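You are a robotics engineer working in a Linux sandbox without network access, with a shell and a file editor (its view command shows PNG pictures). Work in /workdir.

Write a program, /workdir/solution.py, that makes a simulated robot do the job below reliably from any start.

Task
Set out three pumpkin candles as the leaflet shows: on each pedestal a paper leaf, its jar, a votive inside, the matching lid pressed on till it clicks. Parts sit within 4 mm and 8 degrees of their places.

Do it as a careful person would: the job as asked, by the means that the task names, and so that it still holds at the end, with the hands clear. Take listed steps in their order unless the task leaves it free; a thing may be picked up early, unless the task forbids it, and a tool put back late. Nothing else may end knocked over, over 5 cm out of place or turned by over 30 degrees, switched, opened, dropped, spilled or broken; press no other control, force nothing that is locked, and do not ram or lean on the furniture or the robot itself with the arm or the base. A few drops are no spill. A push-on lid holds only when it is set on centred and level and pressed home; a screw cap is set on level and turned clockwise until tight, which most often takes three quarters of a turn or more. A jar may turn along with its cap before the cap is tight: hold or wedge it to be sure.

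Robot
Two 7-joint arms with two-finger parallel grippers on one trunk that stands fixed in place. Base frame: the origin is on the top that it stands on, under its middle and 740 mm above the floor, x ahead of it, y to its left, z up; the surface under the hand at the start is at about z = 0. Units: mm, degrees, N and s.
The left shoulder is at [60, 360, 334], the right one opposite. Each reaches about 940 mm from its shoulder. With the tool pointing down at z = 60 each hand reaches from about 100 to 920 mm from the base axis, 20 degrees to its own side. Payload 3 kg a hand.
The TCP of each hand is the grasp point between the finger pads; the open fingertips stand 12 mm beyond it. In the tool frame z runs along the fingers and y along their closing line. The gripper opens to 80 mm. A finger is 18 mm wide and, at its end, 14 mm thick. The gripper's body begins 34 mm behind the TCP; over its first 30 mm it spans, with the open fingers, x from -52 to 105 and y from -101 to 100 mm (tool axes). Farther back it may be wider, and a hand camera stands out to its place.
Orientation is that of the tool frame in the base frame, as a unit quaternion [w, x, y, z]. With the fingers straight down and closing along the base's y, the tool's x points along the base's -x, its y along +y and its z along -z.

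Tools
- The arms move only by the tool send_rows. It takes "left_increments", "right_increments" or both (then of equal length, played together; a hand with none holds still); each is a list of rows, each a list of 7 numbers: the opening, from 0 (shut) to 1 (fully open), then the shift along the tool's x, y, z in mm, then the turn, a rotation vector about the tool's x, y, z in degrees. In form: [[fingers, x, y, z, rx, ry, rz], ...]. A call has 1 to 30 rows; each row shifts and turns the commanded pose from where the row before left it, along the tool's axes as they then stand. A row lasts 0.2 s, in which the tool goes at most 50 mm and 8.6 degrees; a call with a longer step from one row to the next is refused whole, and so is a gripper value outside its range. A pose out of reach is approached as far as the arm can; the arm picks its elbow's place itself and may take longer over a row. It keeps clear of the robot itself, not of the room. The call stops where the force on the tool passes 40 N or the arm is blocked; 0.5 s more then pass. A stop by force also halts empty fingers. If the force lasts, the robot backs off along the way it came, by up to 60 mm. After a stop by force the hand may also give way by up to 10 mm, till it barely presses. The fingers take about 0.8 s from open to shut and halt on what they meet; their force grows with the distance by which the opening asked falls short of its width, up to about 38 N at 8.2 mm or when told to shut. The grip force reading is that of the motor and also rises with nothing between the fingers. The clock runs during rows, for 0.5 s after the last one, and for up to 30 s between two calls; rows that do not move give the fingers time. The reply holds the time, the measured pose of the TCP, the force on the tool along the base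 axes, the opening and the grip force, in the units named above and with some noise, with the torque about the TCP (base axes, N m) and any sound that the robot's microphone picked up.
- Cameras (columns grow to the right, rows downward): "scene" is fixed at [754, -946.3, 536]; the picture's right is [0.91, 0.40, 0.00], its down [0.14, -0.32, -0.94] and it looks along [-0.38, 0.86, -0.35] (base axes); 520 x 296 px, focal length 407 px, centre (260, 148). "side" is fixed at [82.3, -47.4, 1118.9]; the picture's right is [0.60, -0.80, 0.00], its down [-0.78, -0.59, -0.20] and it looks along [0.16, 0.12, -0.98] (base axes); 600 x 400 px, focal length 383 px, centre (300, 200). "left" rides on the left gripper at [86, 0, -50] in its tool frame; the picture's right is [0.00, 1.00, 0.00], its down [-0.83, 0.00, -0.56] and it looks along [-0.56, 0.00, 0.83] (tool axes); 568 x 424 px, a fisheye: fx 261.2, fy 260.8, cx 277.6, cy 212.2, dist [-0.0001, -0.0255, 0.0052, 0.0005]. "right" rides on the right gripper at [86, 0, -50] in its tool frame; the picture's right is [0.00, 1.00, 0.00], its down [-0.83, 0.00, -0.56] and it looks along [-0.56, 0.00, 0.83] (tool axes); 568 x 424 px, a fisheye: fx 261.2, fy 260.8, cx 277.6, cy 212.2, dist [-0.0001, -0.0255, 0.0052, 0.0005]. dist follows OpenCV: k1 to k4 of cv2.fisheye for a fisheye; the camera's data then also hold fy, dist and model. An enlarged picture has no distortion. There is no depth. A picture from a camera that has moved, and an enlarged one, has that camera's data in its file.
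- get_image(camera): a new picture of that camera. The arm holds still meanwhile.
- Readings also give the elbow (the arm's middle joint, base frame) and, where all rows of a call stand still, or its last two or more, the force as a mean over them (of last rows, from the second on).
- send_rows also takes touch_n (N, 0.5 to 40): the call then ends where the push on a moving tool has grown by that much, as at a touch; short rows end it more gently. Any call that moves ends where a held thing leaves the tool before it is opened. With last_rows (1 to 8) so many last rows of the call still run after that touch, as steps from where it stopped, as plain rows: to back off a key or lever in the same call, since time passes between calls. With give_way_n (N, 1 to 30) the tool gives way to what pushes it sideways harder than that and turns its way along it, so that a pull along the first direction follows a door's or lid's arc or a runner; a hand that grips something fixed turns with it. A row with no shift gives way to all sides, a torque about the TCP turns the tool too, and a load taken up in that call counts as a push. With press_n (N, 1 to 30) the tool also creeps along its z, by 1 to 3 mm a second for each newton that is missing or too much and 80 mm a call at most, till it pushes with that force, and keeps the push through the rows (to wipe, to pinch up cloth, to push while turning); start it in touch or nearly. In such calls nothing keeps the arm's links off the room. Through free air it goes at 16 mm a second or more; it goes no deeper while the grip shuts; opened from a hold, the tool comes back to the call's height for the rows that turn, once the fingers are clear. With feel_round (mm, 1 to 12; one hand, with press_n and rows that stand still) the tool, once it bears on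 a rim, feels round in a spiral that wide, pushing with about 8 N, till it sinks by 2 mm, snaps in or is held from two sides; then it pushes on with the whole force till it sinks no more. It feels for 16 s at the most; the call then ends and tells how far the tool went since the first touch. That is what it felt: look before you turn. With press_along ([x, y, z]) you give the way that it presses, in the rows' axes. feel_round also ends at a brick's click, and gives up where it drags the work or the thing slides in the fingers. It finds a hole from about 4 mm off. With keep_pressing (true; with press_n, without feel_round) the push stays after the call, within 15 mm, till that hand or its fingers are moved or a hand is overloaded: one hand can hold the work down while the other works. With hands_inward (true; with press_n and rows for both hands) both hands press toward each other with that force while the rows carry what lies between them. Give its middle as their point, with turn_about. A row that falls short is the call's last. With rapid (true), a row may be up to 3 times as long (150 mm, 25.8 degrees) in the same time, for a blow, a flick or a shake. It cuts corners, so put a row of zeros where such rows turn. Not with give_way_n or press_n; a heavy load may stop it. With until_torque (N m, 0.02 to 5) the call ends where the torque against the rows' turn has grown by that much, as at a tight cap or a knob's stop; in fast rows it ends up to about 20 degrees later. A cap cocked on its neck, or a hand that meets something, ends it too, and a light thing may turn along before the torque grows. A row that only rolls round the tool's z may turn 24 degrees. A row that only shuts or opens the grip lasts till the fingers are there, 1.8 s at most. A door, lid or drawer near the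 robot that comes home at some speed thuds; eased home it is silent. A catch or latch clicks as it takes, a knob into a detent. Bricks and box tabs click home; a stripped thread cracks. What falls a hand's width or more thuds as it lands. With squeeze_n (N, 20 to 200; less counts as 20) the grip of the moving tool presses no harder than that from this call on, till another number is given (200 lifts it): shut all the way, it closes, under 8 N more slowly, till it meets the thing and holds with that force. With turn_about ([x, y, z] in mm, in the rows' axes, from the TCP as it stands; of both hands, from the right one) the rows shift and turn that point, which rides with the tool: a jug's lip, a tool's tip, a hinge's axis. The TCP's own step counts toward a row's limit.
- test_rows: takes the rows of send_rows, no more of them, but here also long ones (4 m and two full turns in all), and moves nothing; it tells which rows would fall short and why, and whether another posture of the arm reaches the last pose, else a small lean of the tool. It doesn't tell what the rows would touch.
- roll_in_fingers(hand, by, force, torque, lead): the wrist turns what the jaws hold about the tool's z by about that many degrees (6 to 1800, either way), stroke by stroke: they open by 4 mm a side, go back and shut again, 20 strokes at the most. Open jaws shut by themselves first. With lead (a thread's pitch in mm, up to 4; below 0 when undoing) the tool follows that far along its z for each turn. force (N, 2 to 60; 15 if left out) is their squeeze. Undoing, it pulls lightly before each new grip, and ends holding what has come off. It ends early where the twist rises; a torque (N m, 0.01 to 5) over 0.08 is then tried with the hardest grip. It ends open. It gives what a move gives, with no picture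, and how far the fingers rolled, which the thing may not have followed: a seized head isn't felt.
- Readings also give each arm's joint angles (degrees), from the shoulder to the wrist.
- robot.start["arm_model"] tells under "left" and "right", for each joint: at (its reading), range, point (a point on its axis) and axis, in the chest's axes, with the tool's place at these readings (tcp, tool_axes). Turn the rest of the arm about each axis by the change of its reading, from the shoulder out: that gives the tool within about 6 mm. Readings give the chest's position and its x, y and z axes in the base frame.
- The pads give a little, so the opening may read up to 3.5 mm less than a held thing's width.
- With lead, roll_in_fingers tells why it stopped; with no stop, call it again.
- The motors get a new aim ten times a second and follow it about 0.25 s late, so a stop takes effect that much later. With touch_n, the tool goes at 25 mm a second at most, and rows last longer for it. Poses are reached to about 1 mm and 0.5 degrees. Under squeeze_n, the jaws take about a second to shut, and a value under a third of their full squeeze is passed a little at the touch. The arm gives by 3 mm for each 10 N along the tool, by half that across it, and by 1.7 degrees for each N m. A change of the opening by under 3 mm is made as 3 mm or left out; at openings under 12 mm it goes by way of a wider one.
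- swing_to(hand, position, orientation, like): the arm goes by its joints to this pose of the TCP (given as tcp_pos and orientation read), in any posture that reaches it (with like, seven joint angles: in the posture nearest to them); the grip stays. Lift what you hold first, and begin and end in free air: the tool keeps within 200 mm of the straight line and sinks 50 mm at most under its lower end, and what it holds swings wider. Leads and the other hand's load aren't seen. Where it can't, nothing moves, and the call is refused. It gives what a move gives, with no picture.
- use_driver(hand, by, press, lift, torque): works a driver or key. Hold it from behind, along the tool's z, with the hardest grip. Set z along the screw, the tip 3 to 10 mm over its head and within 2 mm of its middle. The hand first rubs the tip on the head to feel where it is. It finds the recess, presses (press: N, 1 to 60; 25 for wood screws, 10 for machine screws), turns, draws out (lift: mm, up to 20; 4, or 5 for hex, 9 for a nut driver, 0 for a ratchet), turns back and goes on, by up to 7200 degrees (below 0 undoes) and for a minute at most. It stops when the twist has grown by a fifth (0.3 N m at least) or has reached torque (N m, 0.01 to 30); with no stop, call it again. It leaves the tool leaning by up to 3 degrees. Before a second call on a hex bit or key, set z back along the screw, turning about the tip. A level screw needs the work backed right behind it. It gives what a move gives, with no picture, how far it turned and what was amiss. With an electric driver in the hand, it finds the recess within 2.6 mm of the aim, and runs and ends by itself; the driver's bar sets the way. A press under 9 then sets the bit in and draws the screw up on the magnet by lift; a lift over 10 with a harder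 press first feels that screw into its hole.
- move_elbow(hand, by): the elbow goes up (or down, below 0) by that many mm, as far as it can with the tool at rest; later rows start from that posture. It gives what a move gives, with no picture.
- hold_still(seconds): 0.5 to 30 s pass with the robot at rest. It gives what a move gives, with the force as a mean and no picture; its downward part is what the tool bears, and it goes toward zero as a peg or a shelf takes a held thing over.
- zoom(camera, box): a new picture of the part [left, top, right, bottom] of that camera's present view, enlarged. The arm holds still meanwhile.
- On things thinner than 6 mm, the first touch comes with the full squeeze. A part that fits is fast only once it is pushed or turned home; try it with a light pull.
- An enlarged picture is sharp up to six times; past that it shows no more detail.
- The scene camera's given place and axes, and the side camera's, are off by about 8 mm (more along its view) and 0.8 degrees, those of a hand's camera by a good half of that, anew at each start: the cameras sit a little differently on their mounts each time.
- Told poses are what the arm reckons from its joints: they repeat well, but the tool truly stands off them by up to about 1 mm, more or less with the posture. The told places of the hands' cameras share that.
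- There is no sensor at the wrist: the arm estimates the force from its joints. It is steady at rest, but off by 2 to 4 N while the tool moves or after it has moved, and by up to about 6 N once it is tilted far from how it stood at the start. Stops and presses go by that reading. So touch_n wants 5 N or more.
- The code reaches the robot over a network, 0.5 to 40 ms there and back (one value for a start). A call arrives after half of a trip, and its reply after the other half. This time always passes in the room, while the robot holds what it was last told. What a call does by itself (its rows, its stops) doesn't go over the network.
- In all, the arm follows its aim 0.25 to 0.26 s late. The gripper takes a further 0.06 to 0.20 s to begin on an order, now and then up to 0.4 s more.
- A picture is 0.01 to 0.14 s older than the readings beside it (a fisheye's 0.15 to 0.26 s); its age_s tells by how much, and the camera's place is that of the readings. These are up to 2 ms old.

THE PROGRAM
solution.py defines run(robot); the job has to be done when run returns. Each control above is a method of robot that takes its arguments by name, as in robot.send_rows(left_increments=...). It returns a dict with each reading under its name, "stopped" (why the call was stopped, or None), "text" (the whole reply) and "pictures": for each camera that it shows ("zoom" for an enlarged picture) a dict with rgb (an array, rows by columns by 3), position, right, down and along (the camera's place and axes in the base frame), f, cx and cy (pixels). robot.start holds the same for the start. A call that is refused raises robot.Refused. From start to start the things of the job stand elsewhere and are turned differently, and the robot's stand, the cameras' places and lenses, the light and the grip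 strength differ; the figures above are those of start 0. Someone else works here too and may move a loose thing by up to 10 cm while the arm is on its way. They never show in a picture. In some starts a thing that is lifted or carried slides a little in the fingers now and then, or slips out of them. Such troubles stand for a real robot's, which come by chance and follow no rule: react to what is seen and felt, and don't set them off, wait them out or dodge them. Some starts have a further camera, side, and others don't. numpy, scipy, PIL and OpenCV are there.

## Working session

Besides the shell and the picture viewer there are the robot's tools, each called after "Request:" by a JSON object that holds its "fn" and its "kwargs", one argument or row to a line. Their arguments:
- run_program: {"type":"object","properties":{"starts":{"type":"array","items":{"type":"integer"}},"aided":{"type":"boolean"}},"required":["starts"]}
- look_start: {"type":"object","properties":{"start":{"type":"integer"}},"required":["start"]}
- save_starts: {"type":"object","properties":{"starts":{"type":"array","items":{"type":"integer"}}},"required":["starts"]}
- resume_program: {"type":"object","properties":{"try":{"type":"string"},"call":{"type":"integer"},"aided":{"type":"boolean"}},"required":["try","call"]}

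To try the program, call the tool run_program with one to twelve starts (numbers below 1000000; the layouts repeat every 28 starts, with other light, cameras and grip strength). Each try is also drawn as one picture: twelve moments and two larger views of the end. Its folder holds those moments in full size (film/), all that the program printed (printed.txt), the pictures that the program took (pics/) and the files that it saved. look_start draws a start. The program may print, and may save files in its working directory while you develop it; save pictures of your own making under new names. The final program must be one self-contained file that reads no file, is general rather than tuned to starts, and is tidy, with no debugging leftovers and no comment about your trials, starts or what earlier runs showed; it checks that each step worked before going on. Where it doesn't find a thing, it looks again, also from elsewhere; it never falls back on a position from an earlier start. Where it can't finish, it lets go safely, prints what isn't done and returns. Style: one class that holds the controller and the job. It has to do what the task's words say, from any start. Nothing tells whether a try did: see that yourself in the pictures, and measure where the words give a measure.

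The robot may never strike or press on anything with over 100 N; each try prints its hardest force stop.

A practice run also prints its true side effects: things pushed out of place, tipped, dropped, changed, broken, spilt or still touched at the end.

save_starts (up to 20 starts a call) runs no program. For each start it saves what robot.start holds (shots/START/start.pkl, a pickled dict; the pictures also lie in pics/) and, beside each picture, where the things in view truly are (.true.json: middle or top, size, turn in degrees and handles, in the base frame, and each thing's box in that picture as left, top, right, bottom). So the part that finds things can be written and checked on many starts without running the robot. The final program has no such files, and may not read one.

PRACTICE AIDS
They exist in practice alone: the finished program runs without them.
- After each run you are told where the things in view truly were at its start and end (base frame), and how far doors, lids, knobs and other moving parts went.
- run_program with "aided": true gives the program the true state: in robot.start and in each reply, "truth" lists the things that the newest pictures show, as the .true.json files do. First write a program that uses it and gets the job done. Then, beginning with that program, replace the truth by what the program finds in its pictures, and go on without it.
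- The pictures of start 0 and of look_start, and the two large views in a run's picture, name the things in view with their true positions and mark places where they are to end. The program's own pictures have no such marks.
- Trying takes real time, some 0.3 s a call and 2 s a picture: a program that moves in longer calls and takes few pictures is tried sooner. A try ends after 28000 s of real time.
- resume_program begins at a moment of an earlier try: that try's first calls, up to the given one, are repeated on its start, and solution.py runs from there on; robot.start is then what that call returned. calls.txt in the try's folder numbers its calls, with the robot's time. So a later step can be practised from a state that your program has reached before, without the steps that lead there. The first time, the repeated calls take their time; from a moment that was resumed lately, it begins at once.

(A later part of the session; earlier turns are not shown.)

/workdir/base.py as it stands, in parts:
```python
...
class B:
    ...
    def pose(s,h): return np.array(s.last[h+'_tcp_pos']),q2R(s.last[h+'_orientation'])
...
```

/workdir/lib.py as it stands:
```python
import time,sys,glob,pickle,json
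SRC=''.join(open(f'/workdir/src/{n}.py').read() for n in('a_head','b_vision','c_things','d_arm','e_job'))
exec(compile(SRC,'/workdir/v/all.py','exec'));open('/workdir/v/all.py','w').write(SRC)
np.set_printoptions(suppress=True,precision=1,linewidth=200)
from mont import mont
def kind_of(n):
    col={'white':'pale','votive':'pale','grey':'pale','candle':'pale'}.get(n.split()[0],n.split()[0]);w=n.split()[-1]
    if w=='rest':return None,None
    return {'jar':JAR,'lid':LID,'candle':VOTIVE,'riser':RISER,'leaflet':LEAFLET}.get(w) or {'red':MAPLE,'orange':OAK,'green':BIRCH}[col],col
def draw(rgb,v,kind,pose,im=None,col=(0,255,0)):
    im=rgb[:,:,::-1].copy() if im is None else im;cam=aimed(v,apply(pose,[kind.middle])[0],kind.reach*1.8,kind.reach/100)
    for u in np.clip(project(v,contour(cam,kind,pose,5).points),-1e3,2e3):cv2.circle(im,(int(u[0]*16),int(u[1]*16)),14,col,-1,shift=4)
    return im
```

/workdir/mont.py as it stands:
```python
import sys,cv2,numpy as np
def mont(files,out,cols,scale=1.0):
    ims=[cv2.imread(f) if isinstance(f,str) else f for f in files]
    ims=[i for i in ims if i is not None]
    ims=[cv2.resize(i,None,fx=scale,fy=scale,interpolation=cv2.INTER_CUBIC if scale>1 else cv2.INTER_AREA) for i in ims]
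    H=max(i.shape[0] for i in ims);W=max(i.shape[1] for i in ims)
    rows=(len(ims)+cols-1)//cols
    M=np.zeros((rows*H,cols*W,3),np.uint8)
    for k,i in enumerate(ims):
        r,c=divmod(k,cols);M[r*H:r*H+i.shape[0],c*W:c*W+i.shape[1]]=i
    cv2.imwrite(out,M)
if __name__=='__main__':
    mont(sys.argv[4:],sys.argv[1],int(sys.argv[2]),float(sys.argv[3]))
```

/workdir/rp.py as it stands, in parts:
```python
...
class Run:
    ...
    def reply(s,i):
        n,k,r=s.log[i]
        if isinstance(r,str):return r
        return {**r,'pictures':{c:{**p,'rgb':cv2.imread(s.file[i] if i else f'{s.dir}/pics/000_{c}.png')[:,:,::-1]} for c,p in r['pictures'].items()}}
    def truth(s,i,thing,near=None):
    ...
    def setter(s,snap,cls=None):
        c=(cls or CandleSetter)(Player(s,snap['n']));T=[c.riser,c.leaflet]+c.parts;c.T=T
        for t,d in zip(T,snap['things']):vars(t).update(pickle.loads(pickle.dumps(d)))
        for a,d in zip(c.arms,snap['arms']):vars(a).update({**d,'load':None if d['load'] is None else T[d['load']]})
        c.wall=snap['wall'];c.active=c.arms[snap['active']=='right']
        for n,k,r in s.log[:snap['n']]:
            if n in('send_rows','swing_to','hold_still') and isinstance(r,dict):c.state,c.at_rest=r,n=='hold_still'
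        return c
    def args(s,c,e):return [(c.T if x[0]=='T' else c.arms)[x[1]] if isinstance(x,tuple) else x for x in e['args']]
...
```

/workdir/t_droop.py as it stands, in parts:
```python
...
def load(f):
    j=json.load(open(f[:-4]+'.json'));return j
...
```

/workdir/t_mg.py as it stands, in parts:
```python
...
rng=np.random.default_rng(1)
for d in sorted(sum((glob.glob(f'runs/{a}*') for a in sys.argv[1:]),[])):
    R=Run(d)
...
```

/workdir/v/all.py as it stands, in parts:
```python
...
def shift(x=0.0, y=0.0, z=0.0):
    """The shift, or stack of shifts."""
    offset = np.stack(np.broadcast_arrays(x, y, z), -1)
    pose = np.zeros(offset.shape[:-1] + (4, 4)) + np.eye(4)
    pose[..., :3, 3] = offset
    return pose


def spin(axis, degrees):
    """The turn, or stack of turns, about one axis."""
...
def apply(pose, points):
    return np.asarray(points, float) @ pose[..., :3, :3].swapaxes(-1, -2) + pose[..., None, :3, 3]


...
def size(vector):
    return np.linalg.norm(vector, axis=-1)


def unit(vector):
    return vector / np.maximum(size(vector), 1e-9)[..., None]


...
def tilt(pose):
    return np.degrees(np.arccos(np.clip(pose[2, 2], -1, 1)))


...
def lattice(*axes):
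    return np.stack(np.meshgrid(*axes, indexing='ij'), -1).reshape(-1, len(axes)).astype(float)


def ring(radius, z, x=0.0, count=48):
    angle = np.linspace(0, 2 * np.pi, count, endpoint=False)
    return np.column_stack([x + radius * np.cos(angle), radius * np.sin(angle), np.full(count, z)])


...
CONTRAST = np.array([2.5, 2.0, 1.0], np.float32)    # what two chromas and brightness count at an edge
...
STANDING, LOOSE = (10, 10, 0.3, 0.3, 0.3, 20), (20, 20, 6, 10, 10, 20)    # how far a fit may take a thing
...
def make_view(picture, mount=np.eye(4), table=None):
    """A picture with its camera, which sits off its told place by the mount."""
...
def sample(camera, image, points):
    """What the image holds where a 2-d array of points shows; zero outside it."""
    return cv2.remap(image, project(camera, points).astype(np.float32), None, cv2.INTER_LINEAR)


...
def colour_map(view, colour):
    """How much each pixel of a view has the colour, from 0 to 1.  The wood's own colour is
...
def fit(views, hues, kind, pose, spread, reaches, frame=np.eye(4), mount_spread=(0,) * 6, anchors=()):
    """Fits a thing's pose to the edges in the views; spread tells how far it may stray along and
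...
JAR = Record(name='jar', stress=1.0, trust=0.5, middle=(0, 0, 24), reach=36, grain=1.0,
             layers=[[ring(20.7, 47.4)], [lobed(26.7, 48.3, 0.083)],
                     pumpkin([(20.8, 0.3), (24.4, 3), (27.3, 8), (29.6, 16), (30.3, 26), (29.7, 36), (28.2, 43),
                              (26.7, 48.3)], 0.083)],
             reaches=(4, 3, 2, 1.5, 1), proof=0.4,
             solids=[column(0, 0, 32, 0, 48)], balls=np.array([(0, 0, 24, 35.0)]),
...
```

View /workdir/v/a.png

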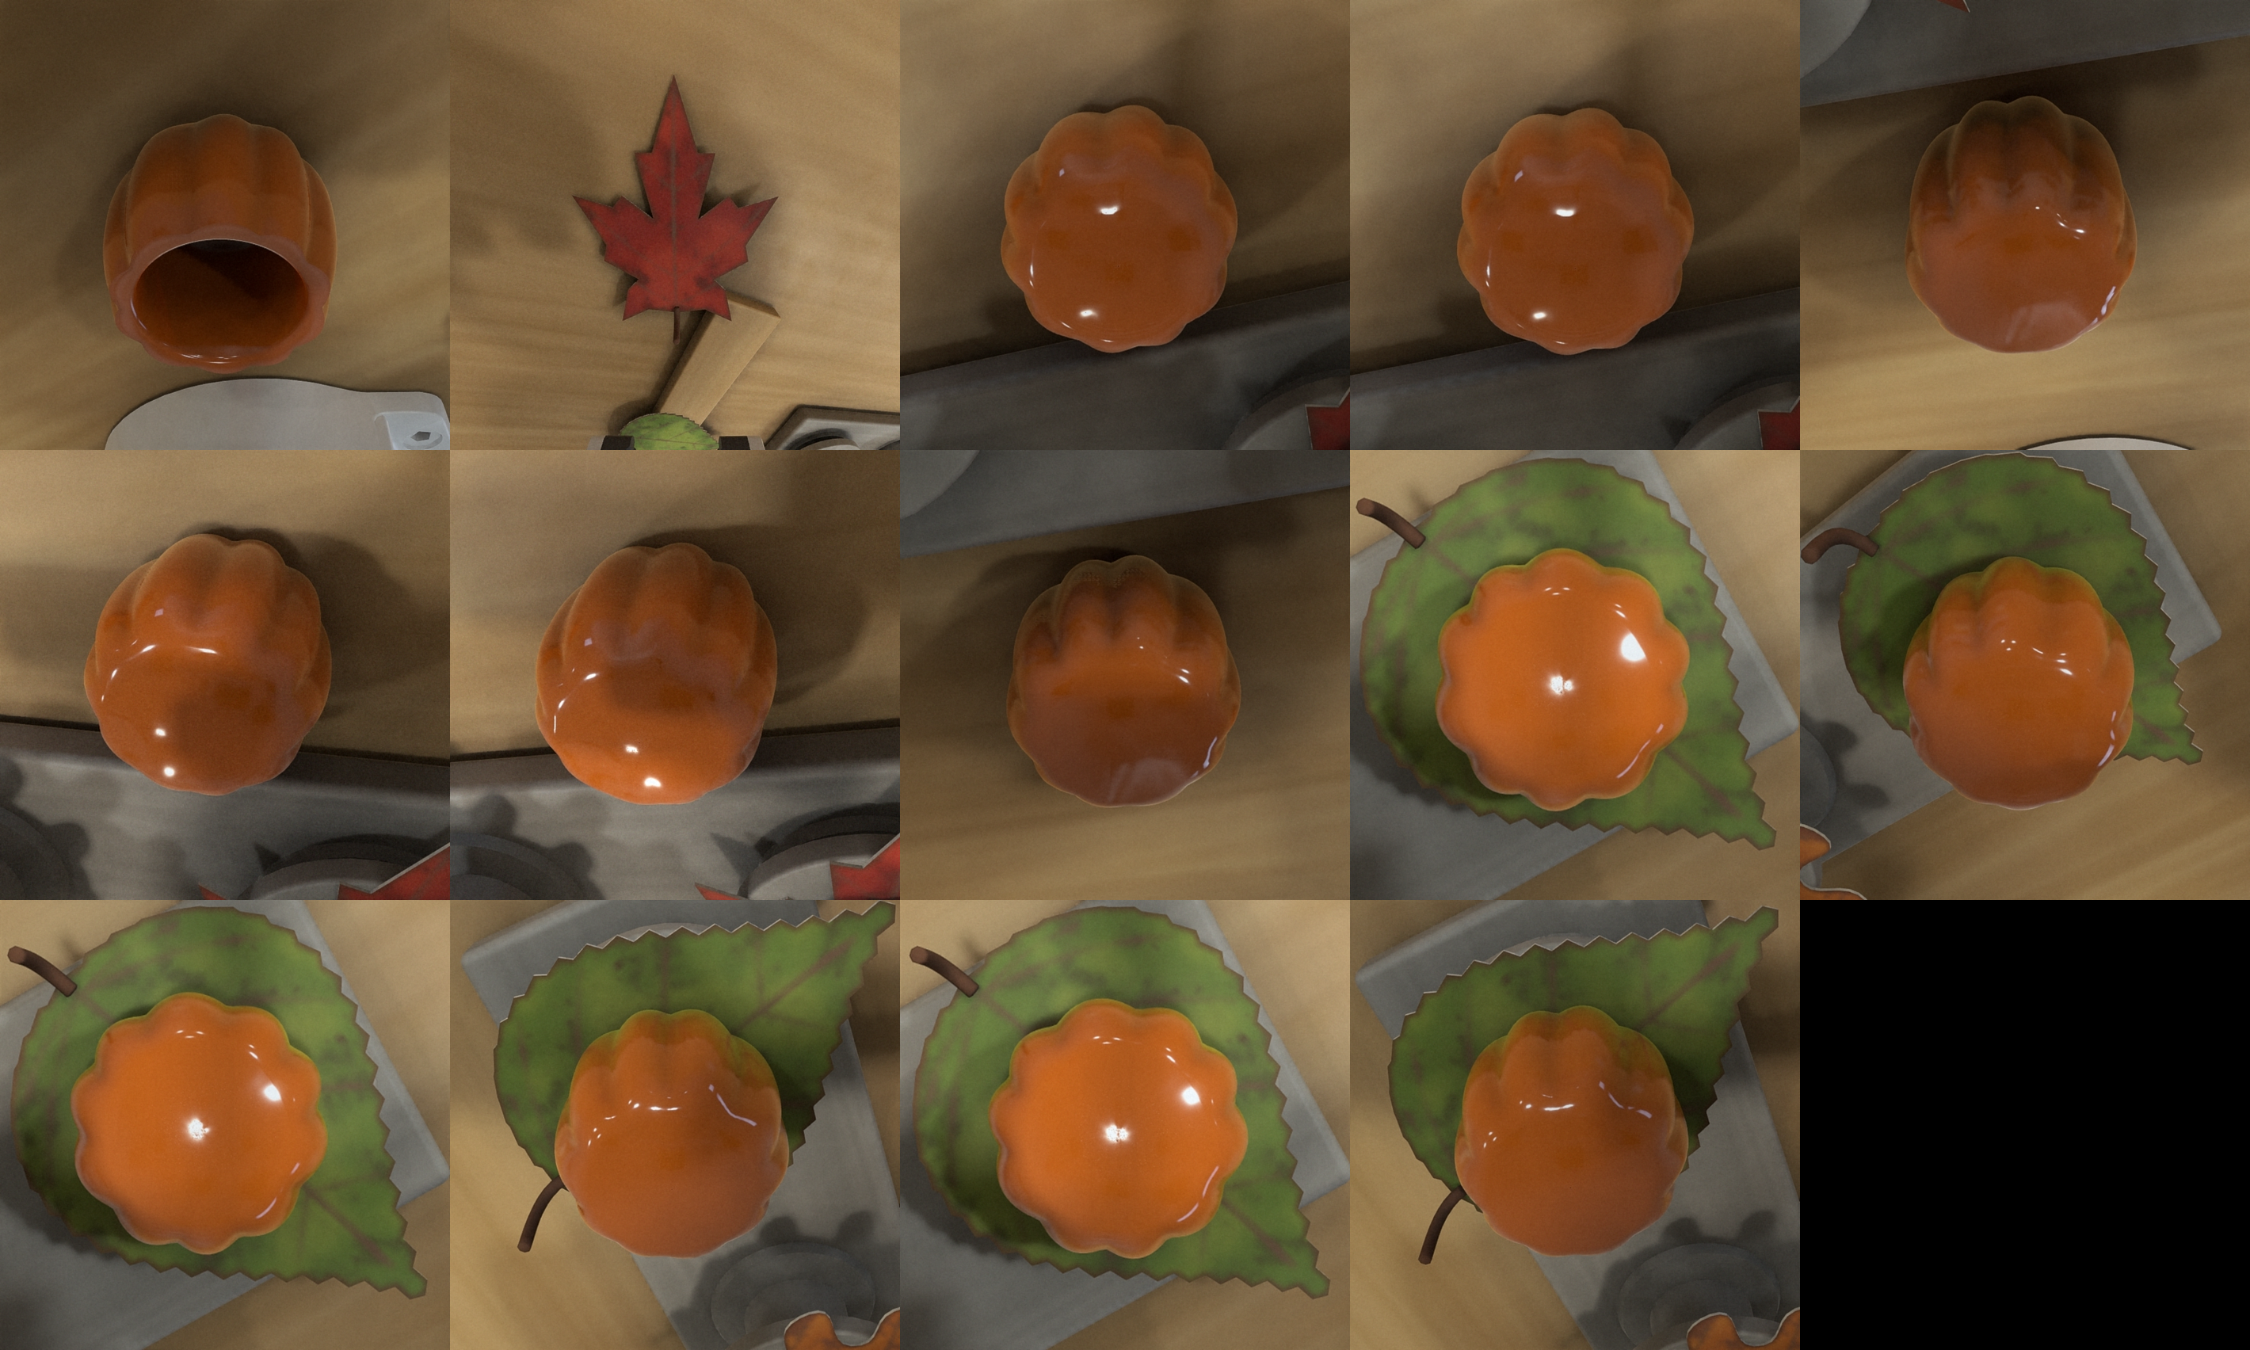

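```bash
cd /workdir && cat > t_flip.py <<'E'
"""upright against end-for-end, on logged looks"""
from rp import *
import lib
orig=lib.recognise
FL={'jar':shift(z=48.6)@spin(Y,180),'votive':shift(z=30)@spin(Y,180)}
out=[]
for d in sorted(sum((glob.glob(f'runs/{a}*') for a in sys.argv[2:]),[])):
    R=Run(d)
    for e in R.events:
        if e['name'] not in('scan','find_at') or 'error' in e or e['after']['n']>620:continue
        c=R.setter(e['before']);a=R.args(c,e)
        if e['name']=='find_at' and a[1].kind.name not in FL:continue
        rows=[]
        def rec(view,kind,colour,g,s,level=False):
            f=orig(view,kind,colour,g,s,level)
            if kind.name in FL:
                hue=colour_map(view,colour)
                def refine(p):return fit([view],[hue],kind,p,STANDING if abs(p[2,2])>.99 else LOOSE,kind.reaches)
                G=f.pose@FL[kind.name]@spin(Z,np.array([0,18] if kind is JAR else [0]))
                o=max(map(refine,G),key=lambda r:r.evidence)
                rows.append(dict(run=d[5:],n=c.robot.n,how=e['name'],kind=kind.name,colour=colour,pose=f.pose,q=f.quality,ev=f.evidence,shown=f.shown,q2=o.quality,ev2=o.evidence,pose2=o.pose))
            return f
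        lib.recognise=rec
        try:getattr(c,e['name'])(*a,**e['kw'])
        except Exception as x:print('  err',repr(x));continue
        if e['name']=='scan':rows=[r for r in rows if any(p.pose is r['pose'] for p in c.parts)]
        out+=rows
pickle.dump(out,open(sys.argv[1],'wb'))
E
(timeout 570 python t_flip.py v/f1.pkl 040 > v/r1.txt 2>&1 & timeout 570 python t_flip.py v/f2.pkl 030 032 034 > v/r2.txt 2>&1; wait); cat v/r1.txt v/r2.txt; cat > t_flip2.py <<'E'
from lib import *
D=sum((pickle.load(open(f,'rb')) for f in('v/f1.pkl','v/f2.pkl')),[])
bad=lambda r:r['run']=='040_start1417' and r['colour']=='orange' and r['n']>64
for kind in('jar','votive'):
  for col in('orange','blue','pale'):
    for how in('scan','find_at'):
        S=[r for r in D if r['kind']==kind and r['colour']==col and r['how']==how and not bad(r) and tilt(r['pose'])<20]
        if S:print(kind,col,how,len(S),'ev-ev2',np.sort([r['ev']-r['ev2'] for r in S])[:6],np.median([r['ev']-r['ev2'] for r in S]).round(),'q',np.sort([r['q'] for r in S])[:3]*100,'q-q2',np.sort([r['q']-r['q2'] for r in S])[:4]*100)
for r in D:
    if bad(r) or tilt(r['pose'])>20:print(r['run'],r['n'],r['how'],r['kind'],r['colour'],round(tilt(r['pose'])),f"{r['q']:.2f} {r['ev']:.0f} | {r['q2']:.2f} {r['ev2']:.0f}")
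E
python t_flip2.py
```

```text
jar orange scan 22 ev-ev2 [19.8 47.5 60.6 62.2 63.8 68.7] 81.0 q [57.8 60.9 64.3] q-q2 [-12.9  -9.   -5.4  -4.9]
jar orange find_at 95 ev-ev2 [28.1 36.1 59.9 63.9 68.6 71.6] 125.0 q [54.3 59.1 60.9] q-q2 [1.2 3.4 4.8 6.6]
jar blue scan 22 ev-ev2 [ 85.3  94.   98.1 101.9 105.3 108.9] 122.0 q [68.  74.6 74.8] q-q2 [0.3 1.8 2.6 3.2]
jar blue find_at 87 ev-ev2 [76.8 88.4 89.8 92.3 93.3 93.9] 141.0 q [59.1 62.7 63.2] q-q2 [0.8 1.9 2.7 3.6]
jar pale scan 22 ev-ev2 [122.3 124.9 129.6 130.  134.7 136.5] 145.0 q [78.6 79.3 81.5] q-q2 [2.8 5.9 6.1 6.3]
jar pale find_at 99 ev-ev2 [63.7 66.7 66.7 67.5 82.1 83.8] 137.0 q [55.3 57.  61.7] q-q2 [1.1 5.  8.2 8.3]
votive pale scan 71 ev-ev2 [13.2 22.9 24.1 25.6 28.9 29. ] 42.0 q [73.9 78.4 79.7] q-q2 [-11.5  -6.2  -4.3  -2.6]
votive pale find_at 144 ev-ev2 [-26.1 -19.9 -18.9 -10.9 -10.   -3.2] 47.0 q [ 8.4  9.7 14.4] q-q2 [-32.5 -17.9 -17.2 -16.8]
040_start1417 178 scan jar orange 91 0.62 100 | 0.51 55
040_start1417 182 scan jar orange 0 0.50 78 | 0.50 29
040_start1417 189 find_at jar orange 0 0.54 88 | 0.74 83
040_start1417 194 scan jar orange 87 0.59 91 | 0.54 64
040_start1417 228 scan jar orange 90 0.64 108 | 0.62 81
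040_start1417 253 scan jar orange 85 0.61 104 | 0.66 66
040_start1417 257 scan jar orange 0 0.47 63 | 0.44 19
040_start1417 264 find_at jar orange 0 0.53 84 | 0.78 89
040_start1417 269 find_at jar orange 0 0.46 47 | 0.63 59
040_start1417 274 scan jar orange 86 0.58 86 | 0.51 55
040_start1417 278 scan jar orange 87 0.59 95 | 0.65 67
040_start1417 282 scan jar orange 88 0.57 82 | 0.58 51
040_start1417 286 scan jar orange 88 0.68 127 | 0.57 77
040_start1417 300 find_at jar orange 86 0.55 81 | 0.56 46
040_start1417 309 find_at jar orange 85 0.57 92 | 0.54 43
040_start1417 319 scan jar orange 0 0.50 74 | 0.54 38
040_start1417 327 find_at jar orange 0 0.49 63 | 0.67 68
040_start1417 349 find_at jar orange 0 0.51 82 | 0.66 61
040_start1417 354 find_at jar orange 0 0.47 52 | 0.69 73
040_start1417 374 find_at jar orange 0 0.53 87 | 0.66 60
040_start1417 379 find_at jar orange 0 0.48 59 | 0.68 70
040_start1417 391 find_at jar orange 0 0.50 76 | 0.68 67
040_start1417 396 find_at jar orange 0 0.46 49 | 0.64 62
040_start1417 408 find_at jar orange 0 0.48 63 | 0.66 63
040_start1417 416 find_at jar orange 0 0.56 98 | 0.76 85
040_start1417 428 find_at jar orange 0 0.54 94 | 0.68 66
040_start1417 468 find_at jar orange 0 0.56 95 | 0.73 78
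040_start1417 476 find_at jar orange 0 0.54 85 | 0.69 71
040_start1417 484 find_at jar orange 0 0.57 100 | 0.70 71
040_start1417 517 find_at jar orange 0 0.52 75 | 0.71 76
040_start1417 525 find_at jar orange 0 0.47 52 | 0.74 80
040_start1417 533 find_at jar orange 0 0.46 48 | 0.71 76
040_start1417 562 find_at jar orange 0 0.48 61 | 0.71 75
040_start1417 570 find_at jar orange 0 0.50 68 | 0.69 72
040_start1417 578 find_at jar orange 0 0.49 62 | 0.74 84
```

```bash
cd /workdir && cat > t_mouth.py <<'E'
from rp import *
D=sum((pickle.load(open(f,'rb')) for f in('v/f1.pkl','v/f2.pkl')),[]);runs={}
bad=lambda r:r['run']=='040_start1417' and r['colour']=='orange' and r['n']>64
for r in D:
    if r['run'] not in runs:runs={r['run']:Run(r['run'])}
    R=runs[r['run']];pic=next(iter(R.reply(r['n']-1)['pictures'].values()));k=R.log[r['n']-1][1]
    e=next(e for e in R.events if e['name']==r['how'] and e['before']['n']<r['n']<=e['after']['n']);arm=e['after']['arms'][k['camera']=='right']
    v=make_view(pic,arm['mount'],arm['table']);P=r['pose']
    r['facing']=unit(v.pose[:3,3]-apply(P,[(0,0,47)])[0])@P[:3,2];r['dist']=size(v.pose[:3,3]-P[:3,3])
    if r['kind']=='jar':
        a,b=(sample(v,v.pixels,apply(P,ring(x,47.4))[None])[0] for x in(18,23))
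        r['s']=np.median((b-a)[:,2]);r['u']=np.median(size((b-a)*CONTRAST))
    else:
        ray=unit(apply(P,[(0,0,34)])[0]-v.pose[:3,3]);side=unit(np.cross(ray,P[:3,2]))
        w=apply(P,lattice([0],[0],np.linspace(31,37,5)));prof=sample(v,v.pixels,w[:,None]+np.linspace(-4,4,33)[:,None]*side)[...,2].mean(0)
        r['s']=np.median(prof)-prof[8:-8].min();r['u']=r['s']
pickle.dump(D,open('v/f3.pkl','wb'))
np.set_printoptions(precision=2)
for kind in('jar','votive'):
  for col in('orange','blue','pale'):
    for how in('scan','find_at'):
        S=[r for r in D if r['kind']==kind and r['colour']==col and r['how']==how and not bad(r) and r['q']>.4]
        if S:print(kind,col,how,len(S),np.sort([r['s'] for r in S])[:7],np.median([r['s'] for r in S]).round(2),'abs',np.sort([r['u'] for r in S])[:7])
print([(round(tilt(r['pose'])),round(float(r['facing']),1),round(float(r['s']),2),round(float(r['u']),2)) for r in D if bad(r)])
E
python t_mouth.py
```

```text
jar orange scan 22 [0.65 0.68 0.68 0.7  0.7  0.72 0.72] 0.75 abs [1.09 1.1  1.12 1.23 1.25 1.27 1.35]
jar orange find_at 95 [0.01 0.02 0.04 0.05 0.1  0.19 0.2 ] 0.68 abs [0.82 0.85 0.87 0.88 0.91 0.91 0.94]
jar blue scan 22 [0.58 0.61 0.61 0.62 0.63 0.63 0.65] 0.67 abs [0.71 0.75 0.78 0.78 0.79 0.79 0.79]
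jar blue find_at 87 [0.01 0.03 0.05 0.06 0.07 0.07 0.08] 0.65 abs [0.64 0.67 0.71 0.75 0.75 0.76 0.77]
jar pale scan 22 [0.38 0.49 0.5  0.51 0.54 0.55 0.55] 0.6 abs [0.39 0.51 0.51 0.53 0.55 0.56 0.58]
jar pale find_at 99 [0.25 0.29 0.3  0.31 0.31 0.33 0.34] 0.55 abs [0.28 0.31 0.32 0.32 0.33 0.35 0.38]
votive pale scan 71 [0.04 0.07 0.08 0.08 0.09 0.09 0.1 ] 0.19 abs [0.04 0.07 0.08 0.08 0.09 0.09 0.1 ]
votive pale find_at 141 [0.02 0.03 0.03 0.04 0.05 0.05 0.05] 0.27 abs [0.02 0.03 0.03 0.04 0.05 0.05 0.05]
[(91, -0.1, -0.0, 0.15), (0, 1.0, -0.1, 0.25), (0, 0.9, 0.05, 0.54), (87, -0.2, -0.02, 0.14), (90, -0.1, 0.05, 0.29), (85, 0.7, -0.02, 0.47), (0, 1.0, -0.09, 0.23), (0, 0.9, 0.07, 0.39), (0, 0.7, 0.27, 0.81), (86, -0.1, -0.02, 0.13), (87, 0.5, 0.02, 0.5), (88, 0.2, -0.06, 0.38), (88, -0.2, 0.0, 0.16), (86, 0.5, 0.06, 0.54), (85, 0.5, 0.0, 0.47), (0, 1.0, -0.15, 0.31), (0, 0.8, 0.2, 0.67), (0, 1.0, -0.04, 0.46), (0, 0.8, 0.16, 0.73), (0, 1.0, -0.01, 0.46), (0, 0.8, 0.22, 0.85), (0, 1.0, -0.02, 0.42), (0, 0.8, 0.25, 0.87), (0, 1.0, -0.0, 0.48), (0, 0.9, 0.15, 0.62), (0, 1.0, 0.04, 0.32), (0, 1.0, 0.12, 0.54), (0, 1.0, 0.12, 0.53), (0, 0.9, 0.07, 0.45), (0, 0.9, 0.18, 0.75), (0, 0.9, 0.11, 0.63), (0, 0.9, 0.18, 0.69), (0, 0.9, 0.19, 0.63), (0, 0.9, 0.13, 0.88), (0, 0.9, 0.03, 0.46)]
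```

```bash
cd /workdir; ls; wc -l src/*.py; cat src/a_head.py; cat src/c_things.py
```

```text
__pycache__
base.py
cal0.npy
cal20.npy
conv.py
dev_tail.py
ed.py
kin.py
leaves.pkl
lib.py
lids.pkl
m_birch.py
m_col.py
m_col2.py
m_collect.py
m_env.py
m_eye.py
m_goal.py
m_goal2.py
m_jar.py
m_leaf.py
m_leaf2.py
m_pad.py
m_pad2.py
m_parts.py
m_ris.py
m_riser.py
m_shape.py
m_stalk.py
m_vot.py
mk.py
mkdev.py
mkreplay.py
mont.py
mounts.pkl
pc.py
pics
pk.py
route.pkl
routes.pkl
rp.py
runs
s_drop.py
s_peek.py
s_sag.py
sc.py
self.pkl
shapes0.py
shots
sol_033.py
solution.py
src
src_014
src_027
src_030
src_033
src_040
start0
sv.py
t_188.py
t_234.py
t_bias.py
t_cal.py
t_dbg.py
t_de.py
t_down.py
t_drag.py
t_droop.py
t_ev.py
t_fix.py
t_flip.py
t_flip2.py
t_fp.py
t_grip.py
t_grip2.py
t_ik.py
t_judge.py
t_lab.py
t_leaflet.py
t_leaflet2.py
t_lf3.py
t_lf4.py
t_lid.py
t_lid2.py
t_lid3.py
t_lidgrip.py
t_lie.py
t_mg.py
t_mg2.py
t_mg3.py
t_mouth.py
t_moved.py
t_near.py
t_ov.py
t_ov2.py
t_ov3.py
t_pl.py
t_plan.py
t_post.py
t_pre.py
t_probe.py
t_q.py
t_rand.py
t_rb.py
t_rec.py
t_ref.py
t_regr.py
t_rel.py
t_rel2.py
t_rest.py
t_route.py
t_route2.py
t_route3.py
t_route4.py
t_scan.py
t_self.py
t_self2.py
t_self3.py
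t_self4.py
t_self5.py
t_shape.py
t_show.py
t_slip.py
t_slips.py
t_stat.py
t_stem.py
t_swing.py
t_swing2.py
t_swung.py
t_tight.py
t_top.py
t_trace.py
t_track.py
t_txt.py
t_vis.py
t_vot.py
t_wall.py
t_why.py
tp.sh
tr.py
v
views_jar.pkl
views_leaf.pkl
views_lid.pkl
views_votive.pkl
vis.py
vs.py
x_lid.py
  148 src/a_head.py
  328 src/b_vision.py
  128 src/c_things.py
  245 src/d_arm.py
  900 src/e_job.py
 1749 total
"""Sets out three pumpkin candles on the riser, as the leaflet shows.

Units are mm, degrees and N.  A pose is a 4 x 4 matrix in the base frame.
"""
from itertools import product
from types import SimpleNamespace as Record

import cv2
import numpy as np
from numpy.linalg import inv
from scipy.ndimage import gaussian_filter1d
from scipy.sparse.csgraph import dijkstra
from scipy.spatial.distance import cdist
from scipy.spatial.transform import Rotation


# ---------------------------------------------------------------- geometry

X, Y, Z = 0, 1, 2


def shift(x=0.0, y=0.0, z=0.0):
    """The shift, or stack of shifts."""
    offset = np.stack(np.broadcast_arrays(x, y, z), -1)
    pose = np.zeros(offset.shape[:-1] + (4, 4)) + np.eye(4)
    pose[..., :3, 3] = offset
    return pose


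def spin(axis, degrees):
    """The turn, or stack of turns, about one axis."""
    angle = np.radians(degrees)
    i, j = (axis + 1) % 3, (axis + 2) % 3
    pose = np.zeros(np.shape(angle) + (4, 4)) + np.eye(4)
    pose[..., i, i] = pose[..., j, j] = np.cos(angle)
    pose[..., j, i], pose[..., i, j] = np.sin(angle), -np.sin(angle)
    return pose


def apply(pose, points):
    return np.asarray(points, float) @ pose[..., :3, :3].swapaxes(-1, -2) + pose[..., None, :3, 3]


def nudged(pose, step):
    """The pose shifted by step[:3] and turned about its origin by the rotation vector step[3:]."""
    moved = pose.copy()
    moved[:3, 3] += step[:3]
    moved[:3, :3] = Rotation.from_rotvec(step[3:], degrees=True).as_matrix() @ pose[:3, :3]
    return moved


def step_between(start, end):
    """The step that nudges one pose onto another."""
    turn = Rotation.from_matrix(end[..., :3, :3] @ start[..., :3, :3].swapaxes(-1, -2))
    return np.concatenate([end[..., :3, 3] - start[..., :3, 3], turn.as_rotvec(degrees=True)], -1)


def size(vector):
    return np.linalg.norm(vector, axis=-1)


def unit(vector):
    return vector / np.maximum(size(vector), 1e-9)[..., None]


def heading(pose):
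    return np.degrees(np.arctan2(pose[1, 0], pose[0, 0]))


def tilt(pose):
    return np.degrees(np.arccos(np.clip(pose[2, 2], -1, 1)))


def nearest(poses, pose):
    """Of some poses, the one that is turned least from this."""
    return poses[size(step_between(poses, pose)[:, 3:]).argmin()]


def lattice(*axes):
    return np.stack(np.meshgrid(*axes, indexing='ij'), -1).reshape(-1, len(axes)).astype(float)


def ring(radius, z, x=0.0, count=48):
    angle = np.linspace(0, 2 * np.pi, count, endpoint=False)
    return np.column_stack([x + radius * np.cos(angle), radius * np.sin(angle), np.full(count, z)])


def drum(radius, low, high, x=0.0):
    return np.vstack([ring(radius, low, x), ring(radius, high, x)])


def lobed(radius, z, dent):
    """A ring of ten lobes, from crease to crease; the first lobe points along x."""
    angle = np.radians(np.arange(-18, 342, 6))
    swell = radius * (1 - dent * (1 - np.abs(np.cos(5 * angle))))
    return np.column_stack([swell * np.cos(angle), swell * np.sin(angle), np.full(60, z)])


def pumpkin(profile, dent):
    """The ten convex wedges of a pumpkin with this (radius, height) profile."""
    wedge = [lobed(radius, z, dent)[:7] for radius, z in profile] + [[(0, 0, z) for _, z in profile]]
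    return list(apply(spin(Z, np.arange(0, 360, 36)), np.vstack(wedge)))


def tube(path, sides):
    """The convex pieces of a stalk along (x, z, radius) stations."""
    path = np.array(path, float)
    lean = np.degrees(np.arctan2(np.gradient(path[:, 0]), np.gradient(path[:, 1])))
    rings = [apply(shift(x, 0, z) @ spin(Y, a), ring(r, 0, count=sides)) for (x, z, r), a in zip(path, lean)]
    return [np.vstack(pair) for pair in zip(rings, rings[1:])]


def block(xs, ys, zs, frame=np.eye(4)):
    """A solid is a box in a frame of its own, its upright edges rounded out by a radius."""
    low, high = np.array([xs, ys, zs], float).T
    return Record(frame=frame @ shift(*(low + high) / 2), half=(high - low) / 2, radius=0.0)


def column(x, y, radius, low, high, frame=np.eye(4)):
    return Record(frame=frame @ shift(x, y, (low + high) / 2), half=np.array([0, 0, (high - low) / 2]),
                  radius=radius)


def placed(solids, pose):
    return [Record(frame=pose @ s.frame, half=s.half, radius=s.radius) for s in solids]


def bulk(solid):
    """Points whose hull is the solid."""
    box = lattice(*[np.unique(np.linspace(-h, h, 7)) for h in solid.half])
    return apply(solid.frame, (box[:, None] + np.unique(ring(solid.radius, 0, count=16), axis=0)).reshape(-1, 3))


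def distance(solid, points):
    """Signed distance of points from a solid."""
    def outside(a, b):
        return np.sqrt(np.maximum(a, 0) ** 2 + np.maximum(b, 0) ** 2) + np.minimum(np.maximum(a, b), 0)

    local = solid.frame[:3, :3].T @ (points.reshape(-1, 3) - solid.frame[:3, 3]).T
    x, y, z = (np.abs(local) - solid.half[:, None]).astype(np.float32)
    return outside(outside(x, y) - solid.radius, z).reshape(points.shape[:-1])


def beads(start, end, radius, count):
    """A row of balls, each (x, y, z, radius)."""
    return np.column_stack([np.linspace(start, end, count), np.full(count, radius)])


# ---------------------------------------------------------------- the things
#
# A kind of thing has, in its own frame (z up, the origin under its middle):
#   layers    pieces whose outlines show in a picture, the topmost first
#   stress    what the first layer's edges count, and trust: what its colour counts
#   middle, reach, grain    a ball about it, and the size of the detail that tells it
#   reaches   how far each round of a fit looks for its edges
#   proof     the quality of fit that shows it to be there
#   inside, fringe    points within it and about it, by which a large or flat thing is located
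#   solids    what the arm must keep off, and balls: the same while it is carried
#   rests     the ways it may lie on the table, about its middle
#   turns     the turns about z that leave it the same
#   hold      the ways to grip it

DOWN = spin(Y, 180)    # the tool with its fingers down and closing along y
LEANS = (0, 15, -15, 30, -24, 45, -33, 58, -45, 74, 90)
BY_THE_FOOT = [(90, 3), (100, 3), (-90, 3), (-95, 3), (-100, 3), (-105, 3), (-120, 6), (-135, 6)]    # of what lies


def hold(x, tip, width, squeeze, leans, more=(), askew=0.0, behind=0.0, slant=0.0, play=1.5):
    """Grips with the fingertips tip mm above the thing's foot, from all sides and at these leans,
    which raise the camera when above zero; more lists further pairs of lean and tip.  askew is the
    cost of closing along x instead of y, behind that of having the camera on the side of -x.
    The fingers close squarely on a stem that slants toward x, and it turns by about play in them.
    The grips come as a coarse set and, for tight spots, as a fine one."""
    sets = []
    for chosen, step in ((leans, 18), (range(min(leans), max(leans), 7), 6)):
        stances = np.array([(lean, tip) for lean in chosen] + list(more))
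        stance, yaw = lattice(range(len(stances)), range(0, 360, step)).T
        lean, low = stances[stance.astype(int)].T
        across = np.sin(np.radians(yaw))
        height = low + 12 * np.abs(np.cos(np.radians(lean))) + 9 * np.abs(np.sin(np.radians(lean)))
        grips = shift(x, 0, height) @ spin(Z, yaw) @ spin(X, slant * across) @ spin(Y, lean) @ DOWN
        cost = (lean / 30) ** 2 + 0.3 * (lean < 0) + 2 * (yaw % 18 > 0)
        sets.append(Record(grips=grips, stance=stance, yaw=yaw,
                           cost=cost + askew * across ** 2 + behind * (np.abs(yaw - 180) > 90)))
    return Record(sets=sets, grips=sets[0].grips, width=width, squeeze=squeeze, play=play, opening=min(80, width + 28))


FINGERTIPS = np.vstack([hold(x, 1, 0, 0, LEANS[:4]).grips for x in (0, 20, 40)])    # on a leaf's blade


def all_round(pose, step, span=360):
    return spin(Z, np.arange(0, span, step)) @ pose


def sagged(grip):
    """The poses, in the tool's frame, to which a leaf may slide and swing by its stalk."""
    x, z, pitch, yaw = lattice(range(-12, 13, 4), range(-8, 21, 4), range(-72, 73, 6), range(-24, 25, 6)).T
    return shift(x, 0, z) @ spin(Y, pitch) @ inv(grip) @ shift(grip[0, 3]) @ spin(Z, yaw) @ shift(-grip[0, 3])


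def leaf(half_outline):
    half = np.reshape(half_outline, (-1, 2))
    outline = np.vstack([half, half[-2:0:-1] * [1, -1]]).astype(np.float32)
    blade = np.column_stack([outline, np.full(len(outline), 1.2)])
    root = half[-1, 0]
    stalk = tube([(root + x, z, 2) for x, z in ((0.3, 2), (-4.2, 4), (-6.6, 9), (-8.1, 17), (-8.8, 25.7))], 12)
    return Record(name='leaf', layers=[stalk, [blade]], stress=2.0, trust=2.0, middle=(0, 0, 0), reach=75, grain=2.5,
                  reaches=(12, 10, 8, 6, 4, 3, 2, 1.5, 1), proof=0.57, inside=0.94 * blade, fringe=1.06 * blade,
                  solids=[column(-12, 0, 50, -1, 2), column(18, 0, 50, -1, 2), column(root - 6, 0, 8, 0, 29)],
                  balls=lattice((-50, -25, 0, 25, 50), (-35, 0, 35), [0], [16]),
                  rests=all_round(shift(z=8), 12), turns=all_round(np.eye(4), 360),
                  hold=hold(root - 8.2, 10, 3.5, 20, LEANS[:8], askew=10.0, behind=0.5, play=5.0))


MAPLE = leaf([61.3, 0, 35.4, 11.1, 34.7, 19.4, 6.4, 12.6, 16.7, 27.9, 11.6, 34.2, 16.8, 54.2, -7.3, 40.4, -16.4, 43,
              -27.5, 23.6, -34.9, 31.1, -56.5, 37.4, -48, 19.1, -49.5, 0])
OAK = leaf([68.3, 0, 67.6, 4.4, 64, 9.6, 60.6, 11, 51, 12.3, 46.3, 15.9, 46.4, 18.8, 51.2, 27.5, 50.9, 30.8, 46, 34.2,
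            41.6, 34.2, 38, 32.3, 31.1, 25.6, 27.1, 25.3, 22.4, 29.3, 22.1, 32.2, 24, 43, 22.5, 46.6, 19.8, 47.9,
            14.5, 47.9, 9.5, 45.8, 6.3, 41.1, 3.5, 32.8, 0, 28.9, -5.9, 28.2, -7.8, 30.5, -9.3, 41.3, -11.6, 42.9,
            -14.6, 43, -20, 40.8, -23.2, 37.9, -27, 25.3, -29.3, 20.9, -32.6, 18.4, -34.4, 19.3, -36.7, 24.2,
            -41.5, 27, -46.4, 24.8, -49.3, 20.7, -52, 12.1, -58.7, 4.2, -59.3, 0])
BIRCH = leaf([67.6, 0, 65.6, 3.1, 60.2, 3.2, 58.6, 6.8, 53.5, 7.1, 51.9, 11, 47, 11.7, 45.4, 15.9, 40.6, 16.6, 39,
              20.9, 34.2, 21.7, 32.6, 25.9, 27.9, 26.7, 26.2, 31, 21.4, 31.7, 19.5, 35.8, 14.6, 36.5, 12.4, 40.4,
              7.5, 40.7, 5.2, 44, 0.2, 43.9, -2.5, 46.5, -7.5, 45.9, -10.6, 47.8, -15.7, 46.4, -19, 47.5, -23.6,
              45.4, -26.9, 45.4, -34.3, 41.7, -40.9, 36.1, -49.2, 24.7, -52.5, 17, -54.4, 9, -54.3, 0])
JAR = Record(name='jar', stress=1.0, trust=0.5, middle=(0, 0, 24), reach=36, grain=1.0,
             layers=[[ring(20.7, 47.4)], [lobed(26.7, 48.3, 0.083)],
                     pumpkin([(20.8, 0.3), (24.4, 3), (27.3, 8), (29.6, 16), (30.3, 26), (29.7, 36), (28.2, 43),
                              (26.7, 48.3)], 0.083)],
             reaches=(4, 3, 2, 1.5, 1), proof=0.4,
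             solids=[column(0, 0, 32, 0, 48)], balls=np.array([(0, 0, 24, 35.0)]),
             rests=np.vstack([all_round(np.eye(4), 9, 36),
                              all_round(shift(-24, 0, 27) @ spin(Y, 87) @ spin(Z, 18), 10)]),
             turns=all_round(np.eye(4), 36), hold=hold(0, 20, 57.5, 20, LEANS, BY_THE_FOOT))
VOTIVE = Record(name='votive', stress=2.5, trust=0.5, middle=(0, 0, 15), reach=24, grain=0.8,
                layers=[[drum(0.85, 30, 38)], [np.vstack([ring(17.8, 29.9), ring(18.5, 28.7)])],
                        [np.vstack([ring(18.5, 28.7), ring(18.25, 1.8), ring(17, 0)])]],
                reaches=(4, 3, 2, 1.5, 1), proof=0.4,
                solids=[column(0, 0, 21, 0, 38)], balls=np.array([(0, 0, 18, 21.0)]),
                rests=np.vstack([all_round(np.eye(4), 360), all_round(shift(-15, 0, 18.3) @ spin(Y, 90), 10)]),
                turns=all_round(np.eye(4), 18), hold=hold(0, 19.5, 36, 20, LEANS, BY_THE_FOOT))
TOPPLED = shift(z=15.2) @ spin(Y, -130) @ spin(Z, -18) @ shift(z=-20)    # a lid that lies on its stem and two lobes
ON_EDGE = shift(z=20) @ spin(Y, -48) @ spin(Z, -18) @ shift(z=-8)        # and one that will settle upright
ACROSS_THE_DOME = Record(width=52, squeeze=20, play=8.0, opening=80,
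                         grips=(shift(z=8) @ spin(Z, 18) @ spin(Y, np.arange(64, 170, 4))[:, None]
                                @ all_round(DOWN, 180) @ shift(z=-2)).reshape(-1, 4, 4))
LID = Record(name='lid', stress=2.5, trust=0.5, middle=(0, 0, 20), reach=32, grain=0.9,
             layers=[tube([(0, 20.5, 7), (0, 26, 5.2), (0.85, 33, 4.75), (2.5, 40, 4.9), (6.7, 44.2, 5)], 5),
                     pumpkin([(26.4, 6.6), (26.5, 9), (25.6, 13), (23.1, 16.5), (18.8, 19.5), (13.6, 22)], 0.07)
                     + [drum(18.8, 0, 7)]],
             reaches=(4, 3, 2, 1.5, 1), proof=0.4,
             solids=[column(0, 0, 29, 0, 22), column(2, 0, 11, 22, 51)], balls=np.array([(0, 0, 18, 29.0)]),
             rests=all_round(np.eye(4), 12), turns=all_round(np.eye(4), 360),
             hold=hold(3, 24.5, 9.2, 200, LEANS, askew=6.0, slant=17.0))

# The leaflet's plan, by pedestal: its place along the riser and its height, the leaf with its
# colour, its turn and how far its middle lies beyond the pedestal's, and the jar's colour.
PLAN = [Record(x=-135, top=40, leaf=MAPLE, leaf_colour='red', turn=-105, beyond=3.0, colour='pale'),
        Record(x=135, top=56, leaf=BIRCH, leaf_colour='green', turn=-70, beyond=3.7, colour='orange'),
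        Record(x=0, top=75, leaf=OAK, leaf_colour='orange', turn=-80, beyond=1.7, colour='blue')]

RISER = Record(name='riser', stress=1.0, trust=0.5, middle=(0, 0, 30), reach=200, grain=3.0,
               layers=[[drum(42, p.top - 8, p.top, p.x) for p in PLAN], [lattice((-185, 185), (-55, 55), (0, 18))]],
               solids=[block((-188, 188), (-58, 58), (0, 19))] + [column(p.x, 0, 44, 0, p.top) for p in PLAN],
               inside=lattice(np.linspace(-165, 165, 7), (-38, 0, 38), [20]),
               fringe=np.vstack([lattice(np.linspace(-165, 165, 7), (-78, 78), [10]),
                                 lattice((-212, 212), (-35, -12, 12, 35), [10])]))
SHEET = shift(y=-95) @ spin(X, -30)
LEAFLET = Record(name='leaflet', stress=1.0, trust=2.0, middle=(0, -10, 130), reach=260,
                 layers=[[apply(SHEET, lattice((-210, 210), [0], (0, 306)))]],
                 solids=[block((-224, 224), (-15, 175), (-10, 320), SHEET)],
                 inside=apply(SHEET, lattice(np.linspace(-190, 190, 7), [0], (18, 70, 130))),
                 fringe=np.vstack([lattice(np.linspace(-190, 190, 7), [-118], [0]),
                                   apply(SHEET, lattice((-235, 235), [0], (15, 50, 90)))]))
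```

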